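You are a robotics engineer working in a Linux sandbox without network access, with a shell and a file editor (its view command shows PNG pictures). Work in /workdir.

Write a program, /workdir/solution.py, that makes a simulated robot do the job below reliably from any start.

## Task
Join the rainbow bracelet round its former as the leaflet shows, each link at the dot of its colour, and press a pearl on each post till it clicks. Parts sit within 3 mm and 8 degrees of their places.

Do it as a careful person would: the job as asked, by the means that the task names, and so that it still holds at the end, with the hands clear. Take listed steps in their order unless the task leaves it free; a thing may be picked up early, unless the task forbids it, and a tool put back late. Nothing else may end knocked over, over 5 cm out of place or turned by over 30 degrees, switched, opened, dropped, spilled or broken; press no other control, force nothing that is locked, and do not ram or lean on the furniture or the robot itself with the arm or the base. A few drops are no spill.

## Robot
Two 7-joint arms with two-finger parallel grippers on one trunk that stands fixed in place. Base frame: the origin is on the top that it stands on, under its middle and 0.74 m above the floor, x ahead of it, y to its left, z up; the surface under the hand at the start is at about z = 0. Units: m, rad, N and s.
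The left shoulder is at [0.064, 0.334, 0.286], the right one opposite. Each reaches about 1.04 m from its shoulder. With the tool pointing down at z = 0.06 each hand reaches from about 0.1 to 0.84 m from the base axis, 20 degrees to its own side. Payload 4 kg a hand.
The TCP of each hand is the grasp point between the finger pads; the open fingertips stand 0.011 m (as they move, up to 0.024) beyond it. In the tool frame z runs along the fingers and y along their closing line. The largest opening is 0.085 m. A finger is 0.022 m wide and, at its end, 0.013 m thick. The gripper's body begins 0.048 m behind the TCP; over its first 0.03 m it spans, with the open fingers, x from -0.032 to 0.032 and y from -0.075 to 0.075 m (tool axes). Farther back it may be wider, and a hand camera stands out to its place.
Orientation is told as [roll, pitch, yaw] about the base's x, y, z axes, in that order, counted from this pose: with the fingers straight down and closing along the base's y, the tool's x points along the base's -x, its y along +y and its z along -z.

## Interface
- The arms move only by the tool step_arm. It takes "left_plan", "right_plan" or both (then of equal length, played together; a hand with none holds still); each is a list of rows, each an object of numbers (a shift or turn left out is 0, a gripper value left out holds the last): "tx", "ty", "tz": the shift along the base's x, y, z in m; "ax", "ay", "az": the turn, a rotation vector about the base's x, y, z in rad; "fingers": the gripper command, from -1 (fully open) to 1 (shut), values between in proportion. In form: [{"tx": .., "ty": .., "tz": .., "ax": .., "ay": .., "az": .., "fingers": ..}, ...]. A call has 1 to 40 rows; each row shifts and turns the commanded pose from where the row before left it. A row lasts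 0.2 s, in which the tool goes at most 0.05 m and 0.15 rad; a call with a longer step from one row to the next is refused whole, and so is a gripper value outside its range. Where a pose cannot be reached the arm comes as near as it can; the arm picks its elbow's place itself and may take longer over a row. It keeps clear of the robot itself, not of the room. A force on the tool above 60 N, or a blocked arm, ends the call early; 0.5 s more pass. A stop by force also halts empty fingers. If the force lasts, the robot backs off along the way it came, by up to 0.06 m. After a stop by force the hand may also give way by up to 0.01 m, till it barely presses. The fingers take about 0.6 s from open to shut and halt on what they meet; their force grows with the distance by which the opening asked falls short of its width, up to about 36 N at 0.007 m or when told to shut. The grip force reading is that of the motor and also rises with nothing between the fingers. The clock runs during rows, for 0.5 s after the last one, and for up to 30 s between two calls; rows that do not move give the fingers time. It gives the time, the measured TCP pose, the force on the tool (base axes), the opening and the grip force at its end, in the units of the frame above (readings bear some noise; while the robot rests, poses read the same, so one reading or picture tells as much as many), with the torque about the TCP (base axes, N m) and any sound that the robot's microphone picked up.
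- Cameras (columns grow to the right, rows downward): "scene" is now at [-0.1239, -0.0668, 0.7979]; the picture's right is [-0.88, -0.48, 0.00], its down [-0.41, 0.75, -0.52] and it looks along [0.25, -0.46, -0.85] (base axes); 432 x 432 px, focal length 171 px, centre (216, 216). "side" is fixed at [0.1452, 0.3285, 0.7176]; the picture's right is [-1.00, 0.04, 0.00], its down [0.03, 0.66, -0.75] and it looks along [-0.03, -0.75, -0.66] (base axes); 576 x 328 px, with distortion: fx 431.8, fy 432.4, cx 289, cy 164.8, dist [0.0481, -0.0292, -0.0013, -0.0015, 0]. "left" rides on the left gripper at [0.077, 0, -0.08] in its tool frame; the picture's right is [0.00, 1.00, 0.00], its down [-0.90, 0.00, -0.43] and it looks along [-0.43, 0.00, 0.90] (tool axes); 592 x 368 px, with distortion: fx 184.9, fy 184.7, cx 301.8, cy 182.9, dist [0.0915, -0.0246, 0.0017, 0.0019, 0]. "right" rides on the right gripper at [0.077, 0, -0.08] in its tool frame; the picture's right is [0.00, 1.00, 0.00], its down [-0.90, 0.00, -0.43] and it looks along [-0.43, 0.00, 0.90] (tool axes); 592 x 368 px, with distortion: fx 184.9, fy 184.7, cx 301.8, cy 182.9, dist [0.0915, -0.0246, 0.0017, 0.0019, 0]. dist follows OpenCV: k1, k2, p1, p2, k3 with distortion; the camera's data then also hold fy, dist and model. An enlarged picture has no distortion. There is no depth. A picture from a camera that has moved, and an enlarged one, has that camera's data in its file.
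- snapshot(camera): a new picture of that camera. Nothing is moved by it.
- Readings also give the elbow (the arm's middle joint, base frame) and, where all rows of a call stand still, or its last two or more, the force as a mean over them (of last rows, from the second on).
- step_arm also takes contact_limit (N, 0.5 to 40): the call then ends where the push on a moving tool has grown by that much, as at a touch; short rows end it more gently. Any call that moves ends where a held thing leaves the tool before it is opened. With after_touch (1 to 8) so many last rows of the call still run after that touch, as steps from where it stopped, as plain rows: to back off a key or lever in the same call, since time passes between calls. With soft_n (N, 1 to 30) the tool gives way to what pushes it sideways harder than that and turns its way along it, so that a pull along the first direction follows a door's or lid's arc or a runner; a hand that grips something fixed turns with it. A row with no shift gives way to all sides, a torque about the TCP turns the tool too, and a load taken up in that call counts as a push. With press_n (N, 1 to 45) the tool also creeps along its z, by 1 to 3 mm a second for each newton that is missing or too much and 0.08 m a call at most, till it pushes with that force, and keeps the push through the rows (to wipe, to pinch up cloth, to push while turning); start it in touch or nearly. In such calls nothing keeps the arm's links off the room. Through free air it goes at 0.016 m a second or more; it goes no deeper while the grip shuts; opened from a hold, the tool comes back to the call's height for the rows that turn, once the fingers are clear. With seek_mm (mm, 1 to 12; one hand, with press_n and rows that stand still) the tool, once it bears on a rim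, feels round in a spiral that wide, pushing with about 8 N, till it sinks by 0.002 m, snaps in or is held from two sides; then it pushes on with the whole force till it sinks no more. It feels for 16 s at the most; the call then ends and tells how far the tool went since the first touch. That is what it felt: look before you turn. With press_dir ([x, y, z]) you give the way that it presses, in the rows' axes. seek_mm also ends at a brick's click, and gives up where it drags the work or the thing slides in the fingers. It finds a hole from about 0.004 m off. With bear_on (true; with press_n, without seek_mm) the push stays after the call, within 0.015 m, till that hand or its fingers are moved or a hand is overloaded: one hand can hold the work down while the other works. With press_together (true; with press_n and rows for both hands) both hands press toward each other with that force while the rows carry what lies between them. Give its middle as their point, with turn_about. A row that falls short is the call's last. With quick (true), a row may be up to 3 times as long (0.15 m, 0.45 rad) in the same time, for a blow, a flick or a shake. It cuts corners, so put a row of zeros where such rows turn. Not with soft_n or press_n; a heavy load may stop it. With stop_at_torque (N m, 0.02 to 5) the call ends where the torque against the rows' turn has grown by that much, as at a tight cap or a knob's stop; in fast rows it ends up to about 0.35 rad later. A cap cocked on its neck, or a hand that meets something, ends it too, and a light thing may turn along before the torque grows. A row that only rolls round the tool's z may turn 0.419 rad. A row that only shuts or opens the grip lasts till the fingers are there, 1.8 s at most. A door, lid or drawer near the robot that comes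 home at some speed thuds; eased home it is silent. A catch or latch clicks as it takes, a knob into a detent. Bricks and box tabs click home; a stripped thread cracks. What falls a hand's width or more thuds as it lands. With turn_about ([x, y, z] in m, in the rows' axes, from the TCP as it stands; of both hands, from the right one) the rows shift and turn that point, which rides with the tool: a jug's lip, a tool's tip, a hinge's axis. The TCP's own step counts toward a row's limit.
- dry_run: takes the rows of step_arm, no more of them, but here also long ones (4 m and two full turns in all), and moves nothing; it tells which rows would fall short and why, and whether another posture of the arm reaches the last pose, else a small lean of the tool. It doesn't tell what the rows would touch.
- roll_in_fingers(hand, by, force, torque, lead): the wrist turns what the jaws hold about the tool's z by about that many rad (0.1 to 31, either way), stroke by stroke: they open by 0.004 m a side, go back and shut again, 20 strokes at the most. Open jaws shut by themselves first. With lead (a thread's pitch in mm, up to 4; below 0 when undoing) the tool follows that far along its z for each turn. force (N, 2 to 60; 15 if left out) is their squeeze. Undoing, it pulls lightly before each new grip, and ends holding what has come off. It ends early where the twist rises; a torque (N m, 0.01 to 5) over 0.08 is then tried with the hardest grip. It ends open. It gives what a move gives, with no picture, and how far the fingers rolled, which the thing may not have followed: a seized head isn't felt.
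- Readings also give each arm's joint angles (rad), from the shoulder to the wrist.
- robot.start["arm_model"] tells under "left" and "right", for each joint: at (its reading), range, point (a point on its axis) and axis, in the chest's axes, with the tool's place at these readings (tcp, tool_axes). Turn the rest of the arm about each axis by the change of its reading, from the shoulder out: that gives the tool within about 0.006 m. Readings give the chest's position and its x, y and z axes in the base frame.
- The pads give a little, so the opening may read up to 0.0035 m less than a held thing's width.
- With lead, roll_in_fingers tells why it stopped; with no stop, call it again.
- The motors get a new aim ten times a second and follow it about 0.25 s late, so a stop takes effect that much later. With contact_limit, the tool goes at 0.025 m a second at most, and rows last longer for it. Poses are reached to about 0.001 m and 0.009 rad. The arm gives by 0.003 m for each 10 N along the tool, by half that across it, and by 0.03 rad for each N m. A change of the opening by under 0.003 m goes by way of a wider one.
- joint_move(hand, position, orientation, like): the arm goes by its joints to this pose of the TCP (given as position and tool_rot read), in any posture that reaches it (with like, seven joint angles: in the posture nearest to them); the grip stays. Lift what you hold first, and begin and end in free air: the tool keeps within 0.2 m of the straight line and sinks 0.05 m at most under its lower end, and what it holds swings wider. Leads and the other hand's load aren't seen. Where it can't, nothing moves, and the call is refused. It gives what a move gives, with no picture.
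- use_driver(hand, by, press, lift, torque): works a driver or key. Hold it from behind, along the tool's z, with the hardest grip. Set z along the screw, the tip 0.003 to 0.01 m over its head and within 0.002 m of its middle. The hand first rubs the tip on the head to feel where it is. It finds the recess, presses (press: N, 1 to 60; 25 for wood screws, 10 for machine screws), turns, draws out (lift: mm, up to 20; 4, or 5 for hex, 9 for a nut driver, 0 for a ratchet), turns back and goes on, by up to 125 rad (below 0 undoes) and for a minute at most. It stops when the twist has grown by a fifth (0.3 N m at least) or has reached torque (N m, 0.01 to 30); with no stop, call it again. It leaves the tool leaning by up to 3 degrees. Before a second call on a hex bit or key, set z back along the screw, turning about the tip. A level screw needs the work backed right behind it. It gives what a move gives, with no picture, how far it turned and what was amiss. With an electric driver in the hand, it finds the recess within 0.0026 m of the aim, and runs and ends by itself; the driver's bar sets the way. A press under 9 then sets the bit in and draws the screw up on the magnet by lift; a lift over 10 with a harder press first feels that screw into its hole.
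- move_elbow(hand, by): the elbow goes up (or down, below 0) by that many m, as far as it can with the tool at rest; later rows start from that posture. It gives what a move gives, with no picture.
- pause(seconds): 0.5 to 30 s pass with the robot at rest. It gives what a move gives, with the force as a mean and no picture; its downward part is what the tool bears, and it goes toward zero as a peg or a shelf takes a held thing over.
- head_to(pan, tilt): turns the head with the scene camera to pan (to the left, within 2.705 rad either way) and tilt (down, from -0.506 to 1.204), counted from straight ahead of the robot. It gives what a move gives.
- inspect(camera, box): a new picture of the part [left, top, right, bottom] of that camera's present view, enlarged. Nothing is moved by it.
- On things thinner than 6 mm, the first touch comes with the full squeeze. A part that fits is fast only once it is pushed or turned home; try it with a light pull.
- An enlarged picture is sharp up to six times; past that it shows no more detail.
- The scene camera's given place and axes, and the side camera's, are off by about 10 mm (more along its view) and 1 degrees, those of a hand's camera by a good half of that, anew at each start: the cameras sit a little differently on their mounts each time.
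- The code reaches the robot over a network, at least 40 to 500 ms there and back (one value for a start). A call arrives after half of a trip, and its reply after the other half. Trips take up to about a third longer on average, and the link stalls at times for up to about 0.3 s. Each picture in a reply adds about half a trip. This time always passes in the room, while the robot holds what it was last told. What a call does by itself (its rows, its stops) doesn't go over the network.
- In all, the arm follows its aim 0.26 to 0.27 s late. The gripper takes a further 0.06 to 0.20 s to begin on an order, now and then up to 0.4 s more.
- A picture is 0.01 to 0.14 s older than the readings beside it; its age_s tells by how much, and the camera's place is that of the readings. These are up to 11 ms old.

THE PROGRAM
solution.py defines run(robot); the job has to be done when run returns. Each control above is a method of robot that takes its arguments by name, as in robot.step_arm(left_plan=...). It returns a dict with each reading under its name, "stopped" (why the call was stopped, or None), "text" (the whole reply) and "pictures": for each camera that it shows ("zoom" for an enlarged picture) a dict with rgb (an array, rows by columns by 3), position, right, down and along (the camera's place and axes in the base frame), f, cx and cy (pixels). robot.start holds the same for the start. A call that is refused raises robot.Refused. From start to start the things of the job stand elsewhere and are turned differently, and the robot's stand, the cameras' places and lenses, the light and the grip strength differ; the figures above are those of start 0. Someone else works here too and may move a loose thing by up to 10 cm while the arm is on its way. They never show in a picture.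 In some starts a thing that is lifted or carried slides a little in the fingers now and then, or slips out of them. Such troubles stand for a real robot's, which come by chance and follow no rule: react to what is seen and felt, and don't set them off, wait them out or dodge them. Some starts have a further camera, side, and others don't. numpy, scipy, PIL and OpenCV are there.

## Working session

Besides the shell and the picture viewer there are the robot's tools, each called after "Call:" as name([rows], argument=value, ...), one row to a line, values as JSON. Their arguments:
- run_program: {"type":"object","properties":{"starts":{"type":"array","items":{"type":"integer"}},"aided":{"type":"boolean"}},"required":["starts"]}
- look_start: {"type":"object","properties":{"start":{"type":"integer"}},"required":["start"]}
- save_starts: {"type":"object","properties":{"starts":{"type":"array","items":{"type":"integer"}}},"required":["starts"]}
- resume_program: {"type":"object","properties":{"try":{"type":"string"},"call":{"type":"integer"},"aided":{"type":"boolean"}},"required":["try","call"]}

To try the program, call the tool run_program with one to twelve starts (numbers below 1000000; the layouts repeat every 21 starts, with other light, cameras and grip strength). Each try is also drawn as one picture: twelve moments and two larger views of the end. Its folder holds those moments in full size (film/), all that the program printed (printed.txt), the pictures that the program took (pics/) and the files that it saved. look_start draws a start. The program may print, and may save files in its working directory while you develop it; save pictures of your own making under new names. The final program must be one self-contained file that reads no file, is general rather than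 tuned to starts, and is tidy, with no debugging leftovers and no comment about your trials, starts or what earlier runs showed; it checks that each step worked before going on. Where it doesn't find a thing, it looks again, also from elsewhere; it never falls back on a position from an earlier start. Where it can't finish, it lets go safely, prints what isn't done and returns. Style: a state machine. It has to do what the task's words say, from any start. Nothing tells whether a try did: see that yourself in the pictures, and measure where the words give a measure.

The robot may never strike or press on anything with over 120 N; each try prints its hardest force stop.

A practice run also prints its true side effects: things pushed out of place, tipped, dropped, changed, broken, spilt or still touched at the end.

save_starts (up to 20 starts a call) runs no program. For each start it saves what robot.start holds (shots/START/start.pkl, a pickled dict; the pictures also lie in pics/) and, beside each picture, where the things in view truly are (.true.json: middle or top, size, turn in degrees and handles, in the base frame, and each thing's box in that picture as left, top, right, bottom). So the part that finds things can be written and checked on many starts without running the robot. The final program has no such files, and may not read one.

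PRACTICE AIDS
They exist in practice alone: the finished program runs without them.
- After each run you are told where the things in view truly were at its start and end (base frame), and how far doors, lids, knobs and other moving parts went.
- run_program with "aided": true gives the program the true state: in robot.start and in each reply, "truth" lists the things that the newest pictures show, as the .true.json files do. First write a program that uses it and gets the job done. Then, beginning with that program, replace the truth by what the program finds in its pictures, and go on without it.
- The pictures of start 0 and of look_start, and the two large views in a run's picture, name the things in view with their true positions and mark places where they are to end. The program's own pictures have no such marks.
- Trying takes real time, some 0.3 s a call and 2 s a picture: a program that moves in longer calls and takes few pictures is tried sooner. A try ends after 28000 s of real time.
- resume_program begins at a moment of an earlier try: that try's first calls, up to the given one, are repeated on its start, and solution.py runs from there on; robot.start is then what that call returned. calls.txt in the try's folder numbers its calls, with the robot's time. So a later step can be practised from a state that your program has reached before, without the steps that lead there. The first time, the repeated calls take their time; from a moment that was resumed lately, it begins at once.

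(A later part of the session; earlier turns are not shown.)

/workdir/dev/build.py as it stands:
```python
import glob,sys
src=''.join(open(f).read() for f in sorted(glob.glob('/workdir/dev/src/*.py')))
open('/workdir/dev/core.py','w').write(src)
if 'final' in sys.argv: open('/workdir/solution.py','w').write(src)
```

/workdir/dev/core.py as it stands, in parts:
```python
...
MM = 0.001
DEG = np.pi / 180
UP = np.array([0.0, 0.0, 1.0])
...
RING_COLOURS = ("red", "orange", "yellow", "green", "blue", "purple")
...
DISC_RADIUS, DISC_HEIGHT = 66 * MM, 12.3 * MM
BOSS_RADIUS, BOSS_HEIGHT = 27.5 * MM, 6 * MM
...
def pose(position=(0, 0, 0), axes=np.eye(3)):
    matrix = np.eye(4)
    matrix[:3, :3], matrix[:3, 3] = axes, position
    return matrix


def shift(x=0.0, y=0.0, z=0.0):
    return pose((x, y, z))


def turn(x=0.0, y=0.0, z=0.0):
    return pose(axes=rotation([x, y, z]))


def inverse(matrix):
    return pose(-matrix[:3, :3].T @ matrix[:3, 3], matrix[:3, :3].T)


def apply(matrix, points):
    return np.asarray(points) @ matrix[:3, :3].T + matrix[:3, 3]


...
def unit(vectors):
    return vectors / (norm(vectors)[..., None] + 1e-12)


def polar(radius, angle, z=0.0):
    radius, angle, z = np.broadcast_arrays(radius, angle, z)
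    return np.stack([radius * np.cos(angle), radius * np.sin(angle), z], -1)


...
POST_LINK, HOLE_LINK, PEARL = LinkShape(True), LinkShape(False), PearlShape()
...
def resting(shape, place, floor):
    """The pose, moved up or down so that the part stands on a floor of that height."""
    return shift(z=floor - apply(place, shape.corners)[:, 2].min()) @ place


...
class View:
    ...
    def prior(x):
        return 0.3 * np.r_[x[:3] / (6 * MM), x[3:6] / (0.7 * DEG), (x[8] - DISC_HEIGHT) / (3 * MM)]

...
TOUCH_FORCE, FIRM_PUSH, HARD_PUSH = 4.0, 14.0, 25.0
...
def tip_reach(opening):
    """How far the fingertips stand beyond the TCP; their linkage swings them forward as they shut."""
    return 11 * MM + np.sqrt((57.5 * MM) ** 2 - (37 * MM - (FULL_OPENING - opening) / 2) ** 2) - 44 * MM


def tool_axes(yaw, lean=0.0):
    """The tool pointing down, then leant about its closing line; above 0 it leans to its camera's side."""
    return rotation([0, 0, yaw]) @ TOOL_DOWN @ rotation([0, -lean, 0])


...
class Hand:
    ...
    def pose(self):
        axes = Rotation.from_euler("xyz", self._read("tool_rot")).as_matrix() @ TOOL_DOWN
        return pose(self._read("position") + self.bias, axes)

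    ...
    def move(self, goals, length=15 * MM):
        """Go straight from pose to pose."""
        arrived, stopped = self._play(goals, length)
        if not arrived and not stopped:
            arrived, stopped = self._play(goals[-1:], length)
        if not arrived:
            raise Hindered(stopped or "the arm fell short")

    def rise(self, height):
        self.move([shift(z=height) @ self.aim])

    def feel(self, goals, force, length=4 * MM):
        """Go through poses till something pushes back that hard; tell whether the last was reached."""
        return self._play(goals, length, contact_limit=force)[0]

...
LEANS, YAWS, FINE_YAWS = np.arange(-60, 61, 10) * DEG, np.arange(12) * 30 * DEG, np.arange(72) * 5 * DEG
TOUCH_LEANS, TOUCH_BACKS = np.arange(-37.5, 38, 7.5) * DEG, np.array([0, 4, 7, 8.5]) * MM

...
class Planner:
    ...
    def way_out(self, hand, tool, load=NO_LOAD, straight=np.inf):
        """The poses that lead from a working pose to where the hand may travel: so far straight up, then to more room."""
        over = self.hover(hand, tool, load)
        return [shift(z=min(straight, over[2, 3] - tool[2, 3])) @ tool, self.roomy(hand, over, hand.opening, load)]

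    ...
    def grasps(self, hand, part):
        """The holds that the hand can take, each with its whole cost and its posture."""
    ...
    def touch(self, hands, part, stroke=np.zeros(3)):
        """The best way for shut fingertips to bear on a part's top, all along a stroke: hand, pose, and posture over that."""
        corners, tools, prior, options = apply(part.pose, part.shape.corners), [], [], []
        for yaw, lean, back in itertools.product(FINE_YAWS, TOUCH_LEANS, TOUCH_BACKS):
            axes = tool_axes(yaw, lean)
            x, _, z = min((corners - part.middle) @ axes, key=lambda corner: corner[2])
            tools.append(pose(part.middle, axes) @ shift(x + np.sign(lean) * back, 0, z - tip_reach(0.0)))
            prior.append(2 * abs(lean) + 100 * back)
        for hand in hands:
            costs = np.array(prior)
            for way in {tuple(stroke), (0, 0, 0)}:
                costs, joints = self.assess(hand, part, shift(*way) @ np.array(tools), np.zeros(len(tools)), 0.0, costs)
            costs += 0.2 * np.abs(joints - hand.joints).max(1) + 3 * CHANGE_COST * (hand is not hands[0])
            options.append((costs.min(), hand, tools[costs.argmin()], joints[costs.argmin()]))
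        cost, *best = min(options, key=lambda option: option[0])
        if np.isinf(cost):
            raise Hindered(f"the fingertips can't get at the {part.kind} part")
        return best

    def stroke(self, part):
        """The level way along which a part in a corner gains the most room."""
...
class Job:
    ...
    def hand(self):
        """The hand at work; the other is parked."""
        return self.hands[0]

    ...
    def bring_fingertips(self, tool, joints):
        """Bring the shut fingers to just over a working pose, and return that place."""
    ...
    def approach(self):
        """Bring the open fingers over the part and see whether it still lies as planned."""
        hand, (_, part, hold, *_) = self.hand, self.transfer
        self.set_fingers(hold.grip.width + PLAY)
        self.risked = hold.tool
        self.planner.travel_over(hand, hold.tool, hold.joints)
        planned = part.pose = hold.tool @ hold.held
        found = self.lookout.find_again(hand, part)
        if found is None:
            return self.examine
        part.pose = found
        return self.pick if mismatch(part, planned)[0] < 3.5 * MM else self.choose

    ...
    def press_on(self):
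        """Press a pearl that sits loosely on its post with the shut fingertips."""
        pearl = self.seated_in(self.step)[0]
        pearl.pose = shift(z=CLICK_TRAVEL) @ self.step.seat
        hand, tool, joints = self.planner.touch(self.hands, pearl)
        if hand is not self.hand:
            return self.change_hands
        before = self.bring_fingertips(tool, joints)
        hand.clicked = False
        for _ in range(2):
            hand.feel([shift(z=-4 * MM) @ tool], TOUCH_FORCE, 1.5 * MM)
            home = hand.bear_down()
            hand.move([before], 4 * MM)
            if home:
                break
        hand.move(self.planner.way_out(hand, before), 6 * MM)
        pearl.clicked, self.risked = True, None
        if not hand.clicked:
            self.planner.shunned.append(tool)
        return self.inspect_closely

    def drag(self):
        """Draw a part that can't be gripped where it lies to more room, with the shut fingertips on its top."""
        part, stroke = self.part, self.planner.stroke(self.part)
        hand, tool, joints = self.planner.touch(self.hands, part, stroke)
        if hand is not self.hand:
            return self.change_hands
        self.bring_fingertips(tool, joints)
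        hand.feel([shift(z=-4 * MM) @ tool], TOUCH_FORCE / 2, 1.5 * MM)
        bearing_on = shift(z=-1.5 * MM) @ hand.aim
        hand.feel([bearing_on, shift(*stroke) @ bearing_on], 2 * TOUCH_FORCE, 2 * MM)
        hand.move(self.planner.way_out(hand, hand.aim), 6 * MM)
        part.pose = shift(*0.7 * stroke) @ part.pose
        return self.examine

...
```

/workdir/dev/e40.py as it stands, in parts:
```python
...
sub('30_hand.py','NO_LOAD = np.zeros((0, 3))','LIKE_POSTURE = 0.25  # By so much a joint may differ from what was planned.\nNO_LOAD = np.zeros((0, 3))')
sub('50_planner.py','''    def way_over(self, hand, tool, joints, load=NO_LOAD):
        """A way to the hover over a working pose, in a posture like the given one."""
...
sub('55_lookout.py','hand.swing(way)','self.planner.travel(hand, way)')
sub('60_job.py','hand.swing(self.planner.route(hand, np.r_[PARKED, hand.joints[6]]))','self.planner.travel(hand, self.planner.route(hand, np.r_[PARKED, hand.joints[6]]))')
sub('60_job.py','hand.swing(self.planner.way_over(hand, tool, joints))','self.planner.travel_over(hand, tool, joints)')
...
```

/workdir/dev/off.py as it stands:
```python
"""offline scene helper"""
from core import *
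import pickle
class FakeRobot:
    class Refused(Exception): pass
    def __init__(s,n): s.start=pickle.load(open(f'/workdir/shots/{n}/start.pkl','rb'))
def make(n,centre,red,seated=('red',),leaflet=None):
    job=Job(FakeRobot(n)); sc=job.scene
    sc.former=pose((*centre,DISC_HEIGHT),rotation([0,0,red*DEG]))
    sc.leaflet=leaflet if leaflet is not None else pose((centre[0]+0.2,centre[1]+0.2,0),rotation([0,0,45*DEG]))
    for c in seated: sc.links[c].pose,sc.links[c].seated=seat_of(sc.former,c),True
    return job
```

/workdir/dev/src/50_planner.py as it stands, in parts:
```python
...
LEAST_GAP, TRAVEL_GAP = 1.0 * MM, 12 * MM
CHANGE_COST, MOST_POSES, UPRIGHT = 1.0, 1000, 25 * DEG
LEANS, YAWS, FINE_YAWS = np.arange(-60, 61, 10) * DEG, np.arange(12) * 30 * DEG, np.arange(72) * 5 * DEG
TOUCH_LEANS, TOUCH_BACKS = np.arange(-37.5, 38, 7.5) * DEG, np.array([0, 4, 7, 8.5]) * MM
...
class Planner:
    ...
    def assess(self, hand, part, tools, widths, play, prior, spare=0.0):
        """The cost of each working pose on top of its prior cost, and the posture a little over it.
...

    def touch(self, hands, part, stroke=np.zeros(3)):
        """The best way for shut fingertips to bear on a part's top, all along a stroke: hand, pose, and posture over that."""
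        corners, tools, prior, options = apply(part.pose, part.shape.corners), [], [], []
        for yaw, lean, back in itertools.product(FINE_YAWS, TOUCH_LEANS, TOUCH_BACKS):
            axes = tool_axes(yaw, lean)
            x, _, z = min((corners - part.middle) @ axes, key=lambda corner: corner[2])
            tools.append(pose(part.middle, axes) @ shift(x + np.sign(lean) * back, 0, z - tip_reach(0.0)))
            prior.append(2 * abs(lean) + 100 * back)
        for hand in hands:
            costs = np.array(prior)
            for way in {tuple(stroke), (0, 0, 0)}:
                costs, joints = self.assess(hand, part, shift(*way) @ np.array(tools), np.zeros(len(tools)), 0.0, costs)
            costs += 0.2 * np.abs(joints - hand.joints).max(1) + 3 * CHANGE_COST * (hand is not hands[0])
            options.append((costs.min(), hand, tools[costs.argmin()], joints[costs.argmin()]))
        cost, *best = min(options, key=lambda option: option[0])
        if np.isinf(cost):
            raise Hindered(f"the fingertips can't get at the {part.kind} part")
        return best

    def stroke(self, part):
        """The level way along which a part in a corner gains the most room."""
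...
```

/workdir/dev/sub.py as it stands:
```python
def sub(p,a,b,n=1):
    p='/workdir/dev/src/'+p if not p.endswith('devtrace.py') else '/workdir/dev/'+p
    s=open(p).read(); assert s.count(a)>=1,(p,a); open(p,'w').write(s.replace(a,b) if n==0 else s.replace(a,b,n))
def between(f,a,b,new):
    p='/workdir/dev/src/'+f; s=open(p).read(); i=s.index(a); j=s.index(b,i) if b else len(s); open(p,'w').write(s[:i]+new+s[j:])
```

```bash
cd /workdir/dev; cat > e41.py <<'E'
from sub import *
sub('50_planner.py','''TOUCH_LEANS, TOUCH_BACKS = np.arange(-37.5, 38, 7.5) * DEG, np.array([0, 4, 7, 8.5]) * MM''','''TOUCH_LEANS, TOUCH_BACKS = np.outer((-1, 1), (1, 7.5, 15, 22.5, 30, 37.5)).ravel() * DEG, np.array([0, 4, 7, 8.5]) * MM''')
sub('50_planner.py','''            x, _, z = min((corners - part.middle) @ axes, key=lambda corner: corner[2])
            tools.append(pose(part.middle, axes) @ shift(x + np.sign(lean) * back, 0, z - tip_reach(0.0)))
            prior.append(2 * abs(lean) + 100 * back)
''','''            local = (corners - part.middle) @ axes
            x, y, z = local[local[:, 2] < local[:, 2].min() + (0.1 if part.shape is PEARL else 1.5) * MM].mean(0)
            tools.append(pose(part.middle, axes) @ shift(x + np.sign(lean) * back, y * (part.shape is not PEARL), z - tip_reach(0.0)))
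            # Fingertips that lean against the stroke would squeeze the part out the other way.
            prior.append(2 * abs(lean) + 100 * back + 10 * max(-axes[:, 2] @ unit(stroke), 0))
''')
sub('60_job.py','''        """Draw a part that can't be gripped where it lies to more room, with the shut fingertips on its top."""''','''        """Draw a part that can't be gripped where it lies to more room, with the shut fingertips on its top.

        The strokes begin short, since a part that rolls lags behind the fingers.
        """''')
between('60_job.py','''        self.bring_fingertips(tool, joints)
        hand.feel([shift(z=-4 * MM) @ tool], TOUCH_FORCE / 2''','''        return self.examine

    # ---- states: checking''','''        before = self.bring_fingertips(tool, joints)
        for share in (0.2, 0.4, 0.7):
            hand.feel([before, shift(z=-4 * MM) @ tool], TOUCH_FORCE / 2, 1.5 * MM)
            bearing_on = shift(z=-2.5 * MM) @ hand.aim
            hand.feel([bearing_on, shift(*share * stroke) @ bearing_on], FIRM_PUSH, 2 * MM)
            hand.rise(8 * MM)
        hand.move(self.planner.way_out(hand, hand.aim), 6 * MM)
        part.pose, self.risked = shift(*0.8 * stroke) @ part.pose, None
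''')
E
python3 e41.py && python3 build.py; cat > t45.py <<'E'
from core import *
from off import make
import time
job=make(0,(0.1552,-0.2688),45,RING_COLOURS); sc=job.scene; pl=job.planner; sc.leaflet=pose((0.9,0.5,0))
sc.bare_table=np.array([[.35,-.1,0],[.3,-.35,0.],[.25,-.42,0]])
lean=lambda T:round(np.degrees(np.arctan2(-T[2,0],-T[2,2])))
p=sc.pearls[0]
for r in (23,15,10):
  for a in range(0,360,60):
    p.pose=resting(PEARL,pose(sc.centre+polar(r*MM,a*DEG))@turn(z=1)@turn(y=85*DEG)@shift(*-PEARL.middle),DISC_HEIGHT+BOSS_HEIGHT)
    g=[len(pl.grasps(h,p)) for h in job.hands]; st=pl.stroke(p)
    try: h,T,q=pl.touch(job.hands,p,st); s=f'{h.side} lean {lean(T)} push.stroke {T[:3,2]@unit(st):.2f} contact {np.round(apply(inverse(T),p.middle)*1e3,1)}'
    except Hindered as e: s='none'
    print(r,a,g,np.round(st*1e3),s)
E
python3 t45.py
```

```text
23 0 [0, 0] [-24.   0.   0.] none
23 60 [0, 0] [-12. -21.   0.] none
23 120 [0, 0] [ 12. -21.   0.] none
23 180 [0, 0] [24.  0.  0.] left lean 7 push.stroke -0.13 contact [-8.5  0.  30.9]
23 240 [0, 0] [12. 21.  0.] left lean 7 push.stroke -0.13 contact [-9.  0. 31.]
23 300 [0, 0] [-12.  21.   0.] none
15 0 [0, 0] [-12.   0.   0.] left lean 7 push.stroke 0.13 contact [ 0.2 -0.  30.9]
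15 60 [0, 0] [-8. -8.  0.] left lean 7 push.stroke -0.00 contact [-3.2 -0.  30.8]
15 120 [0, 0] [  6. -10.   0.] left lean 15 push.stroke -0.07 contact [ 0.3  0.  31. ]
15 180 [0, 0] [24.  0.  0.] left lean 15 push.stroke -0.07 contact [-0.6  0.  31. ]
15 240 [0, 0] [12. 21.  0.] left lean 15 push.stroke -0.09 contact [-0.4  0.  30.8]
15 300 [0, 0] [-3. 12.  0.] left lean 7 push.stroke -0.11 contact [-4.5  0.  31. ]
10 0 [0, 0] [-12.   0.   0.] left lean 15 push.stroke 0.26 contact [ 1.   0.  30.8]
10 60 [6, 0] [ -6. -10.   0.] left lean 15 push.stroke 0.00 contact [-0.   0.  30.7]
10 120 [0, 0] [  6. -10.   0.] left lean 7 push.stroke 0.00 contact [-0.3  0.  31. ]
10 180 [0, 0] [12.  0.  0.] left lean 15 push.stroke 0.07 contact [ 0.4 -0.  30.9]
10 240 [2, 0] [ 6. 10.  0.] left lean 15 push.stroke -0.00 contact [-0.   0.  30.7]
10 300 [0, 0] [-6. 10.  0.] left lean 7 push.stroke -0.00 contact [-0.3  0.  31. ]
```

```bash
cd /workdir/dev; cat > e42.py <<'E'
from sub import *
between('50_planner.py','    def touch(self, hands','        cost, *best = min(options','''    def touch(self, hands, part, stroke=np.zeros(3)):
        """The best way for shut fingertips to bear on a part's top, all along a stroke: hand, pose, and posture over that."""
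        corners, tools, prior, options = apply(part.pose, part.shape.corners), [], [], []
        for yaw, lean in itertools.product(FINE_YAWS, TOUCH_LEANS):
            axes = tool_axes(yaw, lean)
            local = (corners - part.middle) @ axes
            contact = local[local[:, 2] < local[:, 2].min() + (0.1 if part.shape is PEARL else 1.5) * MM].mean(0)
            ahead = unit(stroke @ axes * [1, 1, 0]) if stroke.any() else np.array([np.sign(lean), 0, 0])
            for offset in TOUCH_OFFSETS:
                tools.append(pose(part.middle, axes) @ shift(*contact + offset * ahead - tip_reach(0.0) * UP))
                # Fingertips that lean against the stroke would squeeze the part out the other way.
                prior.append(2 * abs(lean) + 100 * offset + 10 * max(-axes[:, 2] @ unit(stroke), 0))
        for hand in hands:
            costs = np.array(prior)
            for way in {tuple(stroke), (0, 0, 0)}:
                costs, joints = self.assess(hand, part, shift(*way) @ np.array(tools), np.zeros(len(tools)), 0.0, costs,
                                            LEAST_GAP * stroke.any())
            costs += 0.2 * np.abs(joints - hand.joints).max(1) + 3 * CHANGE_COST * (hand is not hands[0])
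            options.append((costs.min(), hand, tools[costs.argmin()], joints[costs.argmin()]))
''')
sub('50_planner.py','TOUCH_LEANS, TOUCH_BACKS','TOUCH_LEANS, TOUCH_OFFSETS')
E
python3 e42.py && python3 build.py; python3 t45.py | head -8; cd ..; cat > solution.py <<'E'
import sys; sys.path.insert(0,'/workdir/dev')
import devtrace
def run(robot): devtrace.run(robot,limit=1300)
E
```

```text
23 0 [0, 0] [-24.   0.   0.] left lean 7 push.stroke 0.13 contact [ 7.2  0.6 30.9]
23 60 [0, 0] [-12. -21.   0.] left lean 7 push.stroke 0.10 contact [ 6.3 -4.7 31. ]
23 120 [0, 0] [ 12. -21.   0.] left lean 15 push.stroke 0.25 contact [ 9.3 -2.6 30.9]
23 180 [0, 0] [24.  0.  0.] left lean 15 push.stroke 0.07 contact [ 2.5 -9.7 30.9]
23 240 [0, 0] [12. 21.  0.] left lean 15 push.stroke -0.00 contact [-0.   8.3 30.7]
23 300 [0, 0] [-12.  21.   0.] left lean 15 push.stroke 0.13 contact [ 5.1  8.6 30.8]
15 0 [0, 0] [-12.   0.   0.] left lean 7 push.stroke 0.13 contact [ 4.   1.4 30.9]
15 60 [0, 0] [-8. -8.  0.] left lean 15 push.stroke 0.04 contact [ 0.1 -3.7 30.7]
```

Call:
run_program(starts=[96,104,117,125,71,56,57,58])

```text
start 96: the program ran to its end; ended at 1251 s after 453 calls; force stops 0; side effects: none; picture: runs/034_start96/film.png
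truly, at the start (base frame, m): bracelet link middle [0.223, -0.488, 0.011], turned 50.0 degrees; bracelet link middle [0.116, -0.151, 0.015], turned 72.0 degrees; bracelet link middle [0.11, -0.214, 0.011], turned -135.0 degrees; bracelet link middle [0.101, -0.43, 0.015], turned 83.0 degrees; bracelet link middle [0.327, -0.564, 0.011], turned 64.0 degrees; pearl cap middle [0.246, -0.218, 0.011], turned -58.0 degrees; pearl cap middle [0.272, -0.26, 0.011], turned -58.0 degrees; pearl cap middle [0.299, -0.303, 0.011], turned -58.0 degrees; pearl cap middle [0.326, -0.345, 0.011], turned -58.0 degrees; pearl cap middle [0.352, -0.387, 0.011], turned -58.0 degrees; pearl cap middle [0.379, -0.43, 0.011], turned -58.0 degrees; rainbow bracelet leaflet middle [0.392, -0.08, 0.133], turned -40.0 degrees; felt pearl pad middle [0.312, -0.324, 0.003], turned -58.0 degrees; starter link middle [0.179, -0.316, 0.027], turned 45.0 degrees
truly, at the end (base frame, m): bracelet link middle [0.188, -0.348, 0.023], turned -15.0 degrees; bracelet link middle [0.164, -0.372, 0.027], turned -75.0 degrees; bracelet link middle [0.132, -0.363, 0.023], turned -135.0 degrees; bracelet link middle [0.123, -0.331, 0.027], turned 165.0 degrees; bracelet link middle [0.147, -0.307, 0.023], turned 105.0 degrees; pearl cap middle [0.165, -0.305, 0.039], turned -44.0 degrees; pearl cap middle [0.146, -0.374, 0.039], turned -162.0 degrees; pearl cap middle [0.121, -0.349, 0.039], turned -64.0 degrees; pearl cap middle [0.13, -0.314, 0.039], turned -161.0 degrees; pearl cap middle [0.19, -0.33, 0.039], turned -71.0 degrees; pearl cap middle [0.181, -0.365, 0.039], turned -104.0 degrees; starter link middle [0.179, -0.316, 0.027], turned 45.0 degrees; felt pearl pad middle [0.312, -0.324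, 0.003], turned -58.0 degrees; rainbow bracelet leaflet middle [0.392, -0.08, 0.133], turned -40.0 degrees
the purple part isn't in its seat
The bracelet is finished.

start 104: the program ran to its end; ended at 1306 s after 454 calls; force stops 0; side effects: lb pearl2 is still touched; picture: runs/034_start104/film.png
truly, at the start (base frame, m): bracelet link middle [0.206, -0.489, 0.011], turned 32.0 degrees; bracelet link middle [0.132, -0.195, 0.015], turned 56.0 degrees; bracelet link middle [-0.005, -0.222, 0.011], turned -115.0 degrees; bracelet link middle [0.304, -0.384, 0.015], turned 95.0 degrees; bracelet link middle [0.424, -0.474, 0.011], turned 45.0 degrees; pearl cap middle [0.204, -0.162, 0.011], turned -43.0 degrees; pearl cap middle [0.241, -0.196, 0.011], turned -43.0 degrees; pearl cap middle [0.277, -0.23, 0.011], turned -43.0 degrees; pearl cap middle [0.313, -0.265, 0.011], turned -43.0 degrees; pearl cap middle [0.35, -0.299, 0.011], turned -43.0 degrees; pearl cap middle [0.386, -0.333, 0.011], turned -43.0 degrees; rainbow bracelet leaflet middle [0.451, -0.151, 0.133], turned -53.0 degrees; starter link middle [0.179, -0.316, 0.027], turned 45.0 degrees; felt pearl pad middle [0.295, -0.248, 0.003], turned -43.0 degrees
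truly, at the end (base frame, m): bracelet link middle [0.188, -0.348, 0.023], turned -15.0 degrees; bracelet link middle [0.165, -0.372, 0.027], turned -75.0 degrees; bracelet link middle [0.132, -0.363, 0.023], turned -134.0 degrees; bracelet link middle [0.123, -0.331, 0.027], turned 165.0 degrees; bracelet link middle [0.147, -0.307, 0.023], turned 105.0 degrees; pearl cap middle [0.205, -0.161, 0.011], turned -44.0 degrees; pearl cap middle [0.241, -0.195, 0.011], turned -44.0 degrees; pearl cap middle [0.146, -0.164, 0.064], turned -62.0 degrees; pearl cap middle [0.121, -0.349, 0.039], turned -27.0 degrees; pearl cap middle [0.13, -0.314, 0.039], turned -180.0 degrees; pearl cap middle [0.386, -0.334, 0.011], turned -44.0 degrees; starter link middle [0.179, -0.316, 0.027], turned 46.0 degrees; felt pearl pad middle [0.296, -0.247, 0.003], turned -44.0 degrees; rainbow bracelet leaflet middle [0.451, -0.151, 0.133], turned -53.0 degrees
carry: the part has slipped from its grip
pick: the part has slipped from its grip
CUT at limit

start 117: the program ran to its end; ended at 1079 s after 423 calls; force stops 0; side effects: none; picture: runs/034_start117/film.png
truly, at the start (base frame, m): bracelet link middle [0.223, -0.488, 0.011], turned 50.0 degrees; bracelet link middle [0.116, -0.151, 0.015], turned 72.0 degrees; bracelet link middle [0.11, -0.214, 0.011], turned -135.0 degrees; bracelet link middle [0.101, -0.43, 0.015], turned 83.0 degrees; bracelet link middle [0.327, -0.564, 0.011], turned 64.0 degrees; pearl cap middle [0.246, -0.218, 0.011], turned -58.0 degrees; pearl cap middle [0.272, -0.26, 0.011], turned -58.0 degrees; pearl cap middle [0.299, -0.303, 0.011], turned -58.0 degrees; pearl cap middle [0.326, -0.345, 0.011], turned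 -58.0 degrees; pearl cap middle [0.352, -0.387, 0.011], turned -58.0 degrees; pearl cap middle [0.379, -0.43, 0.011], turned -58.0 degrees; rainbow bracelet leaflet middle [0.392, -0.08, 0.133], turned -40.0 degrees
truly, at the end (base frame, m): bracelet link middle [0.188, -0.348, 0.023], turned -15.0 degrees; bracelet link middle [0.164, -0.372, 0.027], turned -76.0 degrees; bracelet link middle [0.132, -0.363, 0.023], turned -135.0 degrees; bracelet link middle [0.123, -0.33, 0.027], turned 165.0 degrees; bracelet link middle [0.147, -0.307, 0.023], turned 105.0 degrees; pearl cap middle [0.165, -0.305, 0.039], turned -43.0 degrees; pearl cap middle [0.146, -0.374, 0.039], turned -162.0 degrees; pearl cap middle [0.121, -0.348, 0.039], turned -61.0 degrees; pearl cap middle [0.19, -0.33, 0.039], turned -72.0 degrees; pearl cap middle [0.13, -0.314, 0.039], turned -163.0 degrees; pearl cap middle [0.181, -0.365, 0.039], turned -105.0 degrees; starter link middle [0.18, -0.316, 0.027], turned 44.0 degrees; felt pearl pad middle [0.312, -0.324, 0.003], turned -58.0 degrees; rainbow bracelet leaflet middle [0.392, -0.08, 0.133], turned -40.0 degrees
the pearl part isn't in its seat
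The bracelet is finished.

start 125: the program ran to its end; ended at 924 s after 377 calls; force stops 0; side effects: none; picture: runs/034_start125/film.png
truly, at the start (base frame, m): bracelet link middle [0.206, -0.489, 0.011], turned 32.0 degrees; bracelet link middle [0.132, -0.195, 0.015], turned 56.0 degrees; bracelet link middle [-0.005, -0.222, 0.011], turned -115.0 degrees; bracelet link middle [0.304, -0.384, 0.015], turned 95.0 degrees; bracelet link middle [0.424, -0.474, 0.011], turned 45.0 degrees; pearl cap middle [0.204, -0.162, 0.011], turned -43.0 degrees; pearl cap middle [0.241, -0.196, 0.011], turned -43.0 degrees; pearl cap middle [0.277, -0.23, 0.011], turned -43.0 degrees; pearl cap middle [0.313, -0.265, 0.011], turned -43.0 degrees; pearl cap middle [0.35, -0.299, 0.011], turned -43.0 degrees; pearl cap middle [0.386, -0.333, 0.011], turned -43.0 degrees; rainbow bracelet leaflet middle [0.451, -0.151, 0.133], turned -53.0 degrees; felt pearl pad middle [0.295, -0.248, 0.003], turned -43.0 degrees
truly, at the end (base frame, m): bracelet link middle [0.188, -0.348, 0.023], turned -14.0 degrees; bracelet link middle [0.165, -0.372, 0.027], turned -75.0 degrees; bracelet link middle [0.133, -0.364, 0.023], turned -135.0 degrees; bracelet link middle [0.123, -0.331, 0.027], turned 165.0 degrees; bracelet link middle [0.147, -0.307, 0.023], turned 105.0 degrees; pearl cap middle [0.181, -0.365, 0.039], turned 1.0 degrees; pearl cap middle [0.165, -0.305, 0.039], turned -30.0 degrees; pearl cap middle [0.147, -0.374, 0.039], turned -149.0 degrees; pearl cap middle [0.121, -0.349, 0.039], turned -26.0 degrees; pearl cap middle [0.19, -0.33, 0.039], turned -30.0 degrees; pearl cap middle [0.13, -0.314, 0.039], turned -149.0 degrees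; starter link middle [0.18, -0.316, 0.027], turned 44.0 degrees; felt pearl pad middle [0.295, -0.248, 0.003], turned -43.0 degrees; rainbow bracelet leaflet middle [0.451, -0.151, 0.133], turned -53.0 degrees
drag: the fingertips can't get at the green part
The bracelet is finished.

start 71: the program ran to its end; ended at 544 s after 259 calls; force stops 0; side effects: none; picture: runs/034_start71/film.png
truly, at the start (base frame, m): bracelet link middle [0.457, 0.209, 0.011], turned 178.0 degrees; bracelet link middle [0.315, -0.125, 0.015], turned -179.0 degrees; bracelet link middle [0.401, -0.165, 0.011], turned 24.0 degrees; bracelet link middle [0.406, 0.191, 0.015], turned -137.0 degrees; bracelet link middle [0.423, 0.285, 0.011], turned -145.0 degrees; pearl cap middle [0.317, -0.039, 0.011], turned 91.0 degrees; pearl cap middle [0.316, 0.011, 0.011], turned 91.0 degrees; pearl cap middle [0.315, 0.061, 0.011], turned 91.0 degrees; pearl cap middle [0.314, 0.111, 0.011], turned 91.0 degrees; pearl cap middle [0.313, 0.161, 0.011], turned 91.0 degrees; pearl cap middle [0.312, 0.211, 0.011], turned 91.0 degrees; rainbow bracelet leaflet middle [0.169, -0.023, 0.133], turned 89.0 degrees; starter link middle [0.396, 0.05, 0.027], turned -180.0 degrees; felt pearl pad middle [0.315, 0.086, 0.003], turned 91.0 degrees
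truly, at the end (base frame, m): bracelet link middle [0.414, 0.079, 0.023], turned 120.0 degrees; bracelet link middle [0.447, 0.079, 0.027], turned 60.0 degrees; bracelet link middle [0.464, 0.05, 0.023], turned 0.0 degrees; bracelet link middle [0.447, 0.021, 0.027], turned -60.0 degrees; bracelet link middle [0.414, 0.021, 0.023], turned -120.0 degrees; pearl cap middle [0.43, 0.014, 0.039], turned 90.0 degrees; pearl cap middle [0.399, 0.032, 0.039], turned 61.0 degrees; pearl cap middle [0.399, 0.068, 0.039], turned 91.0 degrees; pearl cap middle [0.43, 0.086, 0.039], turned 92.0 degrees; pearl cap middle [0.462, 0.068, 0.039], turned 31.0 degrees; pearl cap middle [0.462, 0.032, 0.039], turned 60.0 degrees; starter link middle [0.397, 0.05, 0.027], turned -180.0 degrees; rainbow bracelet leaflet middle [0.169, -0.023, 0.133], turned 89.0 degrees; felt pearl pad middle [0.315, 0.086, 0.003], turned 91.0 degrees; sealed paste pot middle [0.0, 0.55, 0.042], turned 90.0 degrees; masking tape roll middle [-0.02, 0.45, 0.012], turned 90.0 degrees
The bracelet is finished.

start 56: the program ran to its end; ended at 628 s after 286 calls; force stops 0; side effects: none; picture: runs/034_start56/film.png
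truly, at the start (base frame, m): bracelet link middle [0.276, -0.33, 0.011], turned 20.0 degrees; bracelet link middle [0.061, -0.095, 0.015], turned 66.0 degrees; bracelet link middle [0.004, -0.123, 0.011], turned -147.0 degrees; bracelet link middle [0.147, -0.387, 0.015], turned 101.0 degrees; bracelet link middle [0.312, -0.481, 0.011], turned 64.0 degrees; pearl cap middle [0.175, -0.036, 0.011], turned -53.0 degrees; pearl cap middle [0.205, -0.076, 0.011], turned -53.0 degrees; pearl cap middle [0.234, -0.116, 0.011], turned -53.0 degrees; pearl cap middle [0.264, -0.156, 0.011], turned -53.0 degrees; pearl cap middle [0.294, -0.196, 0.011], turned -53.0 degrees; pearl cap middle [0.324, -0.237, 0.011], turned -53.0 degrees; rainbow bracelet leaflet middle [0.336, 0.038, 0.133], turned -48.0 degrees; starter link middle [0.179, -0.245, 0.027], turned 45.0 degrees; felt pearl pad middle [0.249, -0.136, 0.003], turned -53.0 degrees
truly, at the end (base frame, m): bracelet link middle [0.188, -0.278, 0.023], turned -16.0 degrees; bracelet link middle [0.164, -0.301, 0.027], turned -75.0 degrees; bracelet link middle [0.132, -0.293, 0.023], turned -135.0 degrees; bracelet link middle [0.123, -0.26, 0.027], turned 165.0 degrees; bracelet link middle [0.147, -0.236, 0.023], turned 104.0 degrees; pearl cap middle [0.191, -0.26, 0.039], turned -99.0 degrees; pearl cap middle [0.165, -0.234, 0.039], turned -68.0 degrees; pearl cap middle [0.13, -0.243, 0.039], turned 22.0 degrees; pearl cap middle [0.121, -0.278, 0.039], turned 21.0 degrees; pearl cap middle [0.146, -0.304, 0.039], turned -39.0 degrees; pearl cap middle [0.181, -0.295, 0.039], turned -69.0 degrees; starter link middle [0.18, -0.245, 0.027], turned 45.0 degrees; felt pearl pad middle [0.249, -0.136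, 0.003], turned -53.0 degrees; rainbow bracelet leaflet middle [0.336, 0.038, 0.133], turned -48.0 degrees
The bracelet is finished.

start 57: the program ran to its end; ended at 661 s after 311 calls; force stops 0; side effects: none; picture: runs/034_start57/film.png
truly, at the start (base frame, m): bracelet link middle [0.202, -0.447, 0.011], turned -13.0 degrees; bracelet link middle [0.056, -0.174, 0.015], turned 62.0 degrees; bracelet link middle [0.007, -0.233, 0.011], turned -99.0 degrees; bracelet link middle [0.274, -0.378, 0.015], turned 88.0 degrees; bracelet link middle [0.35, -0.468, 0.011], turned 35.0 degrees; pearl cap middle [0.151, -0.101, 0.011], turned -44.0 degrees; pearl cap middle [0.187, -0.136, 0.011], turned -44.0 degrees; pearl cap middle [0.223, -0.17, 0.011], turned -44.0 degrees; pearl cap middle [0.259, -0.205, 0.011], turned -44.0 degrees; pearl cap middle [0.295, -0.24, 0.011], turned -44.0 degrees; pearl cap middle [0.33, -0.275, 0.011], turned -44.0 degrees; rainbow bracelet leaflet middle [0.363, -0.025, 0.133], turned -30.0 degrees; felt pearl pad middle [0.241, -0.188, 0.003], turned -44.0 degrees; starter link middle [0.179, -0.245, 0.027], turned 45.0 degrees; masking tape roll middle [0.757, -0.233, 0.012], turned -45.0 degrees
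truly, at the end (base frame, m): bracelet link middle [0.188, -0.277, 0.023], turned -14.0 degrees; bracelet link middle [0.164, -0.301, 0.027], turned -76.0 degrees; bracelet link middle [0.132, -0.292, 0.023], turned -135.0 degrees; bracelet link middle [0.123, -0.26, 0.027], turned 165.0 degrees; bracelet link middle [0.147, -0.236, 0.023], turned 106.0 degrees; pearl cap middle [0.165, -0.234, 0.039], turned -2.0 degrees; pearl cap middle [0.13, -0.243, 0.039], turned 30.0 degrees; pearl cap middle [0.146, -0.303, 0.039], turned -1.0 degrees; pearl cap middle [0.121, -0.278, 0.039], turned 31.0 degrees; pearl cap middle [0.181, -0.294, 0.039], turned 0.0 degrees; pearl cap middle [0.19, -0.259, 0.039], turned 1.0 degrees; starter link middle [0.179, -0.245, 0.027], turned 45.0 degrees; felt pearl pad middle [0.241, -0.188, 0.003], turned -44.0 degrees; rainbow bracelet leaflet middle [0.363, -0.025, 0.133], turned -30.0 degrees
The bracelet is finished.

start 58: the program ran to its end; ended at 700 s after 324 calls; force stops 0; side effects: none; picture: runs/034_start58/film.png
truly, at the start (base frame, m): bracelet link middle [0.245, -0.377, 0.011], turned 32.0 degrees; bracelet link middle [0.072, -0.116, 0.015], turned 64.0 degrees; bracelet link middle [0.004, -0.224, 0.011], turned -159.0 degrees; bracelet link middle [0.352, -0.363, 0.015], turned 87.0 degrees; bracelet link middle [0.323, -0.458, 0.011], turned 25.0 degrees; pearl cap middle [0.162, -0.084, 0.011], turned -49.0 degrees; pearl cap middle [0.195, -0.121, 0.011], turned -49.0 degrees; pearl cap middle [0.227, -0.159, 0.011], turned -49.0 degrees; pearl cap middle [0.26, -0.197, 0.011], turned -49.0 degrees; pearl cap middle [0.293, -0.235, 0.011], turned -49.0 degrees; pearl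 cap middle [0.325, -0.273, 0.011], turned -49.0 degrees; rainbow bracelet leaflet middle [0.445, -0.148, 0.133], turned -48.0 degrees; masking tape roll middle [0.757, -0.233, 0.012], turned -45.0 degrees; sealed paste pot middle [0.813, -0.318, 0.042], turned -45.0 degrees; felt pearl pad middle [0.244, -0.178, 0.003], turned -49.0 degrees
truly, at the end (base frame, m): bracelet link middle [0.188, -0.277, 0.023], turned -15.0 degrees; bracelet link middle [0.164, -0.301, 0.027], turned -75.0 degrees; bracelet link middle [0.132, -0.293, 0.023], turned -136.0 degrees; bracelet link middle [0.123, -0.26, 0.027], turned 166.0 degrees; bracelet link middle [0.147, -0.236, 0.023], turned 105.0 degrees; pearl cap middle [0.19, -0.259, 0.039], turned -96.0 degrees; pearl cap middle [0.165, -0.234, 0.039], turned -36.0 degrees; pearl cap middle [0.13, -0.243, 0.039], turned -93.0 degrees; pearl cap middle [0.146, -0.304, 0.039], turned -4.0 degrees; pearl cap middle [0.121, -0.278, 0.039], turned 63.0 degrees; pearl cap middle [0.181, -0.294, 0.039], turned 28.0 degrees; starter link middle [0.179, -0.245, 0.027], turned 44.0 degrees; felt pearl pad middle [0.244, -0.178, 0.003], turned -49.0 degrees; rainbow bracelet leaflet middle [0.445, -0.148, 0.133], turned -48.0 degrees
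The bracelet is finished.
```

```bash
cd /workdir; ls; ls dev dev/src; wc -l dev/src/*.py
```

```text
dev
my
pics
runs
shots
solution.py
start0
tools_lay.py
dev:
__pycache__
brief.sh
brief2.sh
build.py
cal1.py
cal8.pkl
cal8b.pkl
cols.py
core.py
data.py
devtrace.py
diag.py
diag2.py
dims.py
dims2.py
e1.py
e2.py
e3.py
e4.py
e40.py
e41.py
e42.py
e5.py
ex2.py
ex3.py
ex4.py
ex5.py
exp.py
fallen.py
hist
ko.py
ko2.py
ko3.py
ko_all.pkl
lay.py
lib.py
load.py
mont.py
mv.py
off.py
plantest.py
plot.py
solution_trace.py
src
sub.py
t1.py
t10.py
t11.py
t12.py
t13.py
t14.py
t15.py
t16.py
t17.py
t18.py
t19.py
t2.py
t20.py
t21.py
t22.py
t23.py
t24.py
t25.py
t26.py
t27.py
t28.py
t29.py
t3.py
t30.py
t31.py
t32.py
t4.py
t40.py
t41.py
t42.py
t43.py
t44.py
t45.py
t5.py
t6.py
t7.py
t8.py
t9.py
viz.py

dev/src:
10_base.py
20_vision.py
22_finding.py
25_arm.py
30_hand.py
40_scene.py
50_planner.py
55_lookout.py
60_job.py
   302 dev/src/10_base.py
   249 dev/src/20_vision.py
   140 dev/src/22_finding.py
    69 dev/src/25_arm.py
   230 dev/src/30_hand.py
   167 dev/src/40_scene.py
   330 dev/src/50_planner.py
   217 dev/src/55_lookout.py
   399 dev/src/60_job.py
  2103 total
```

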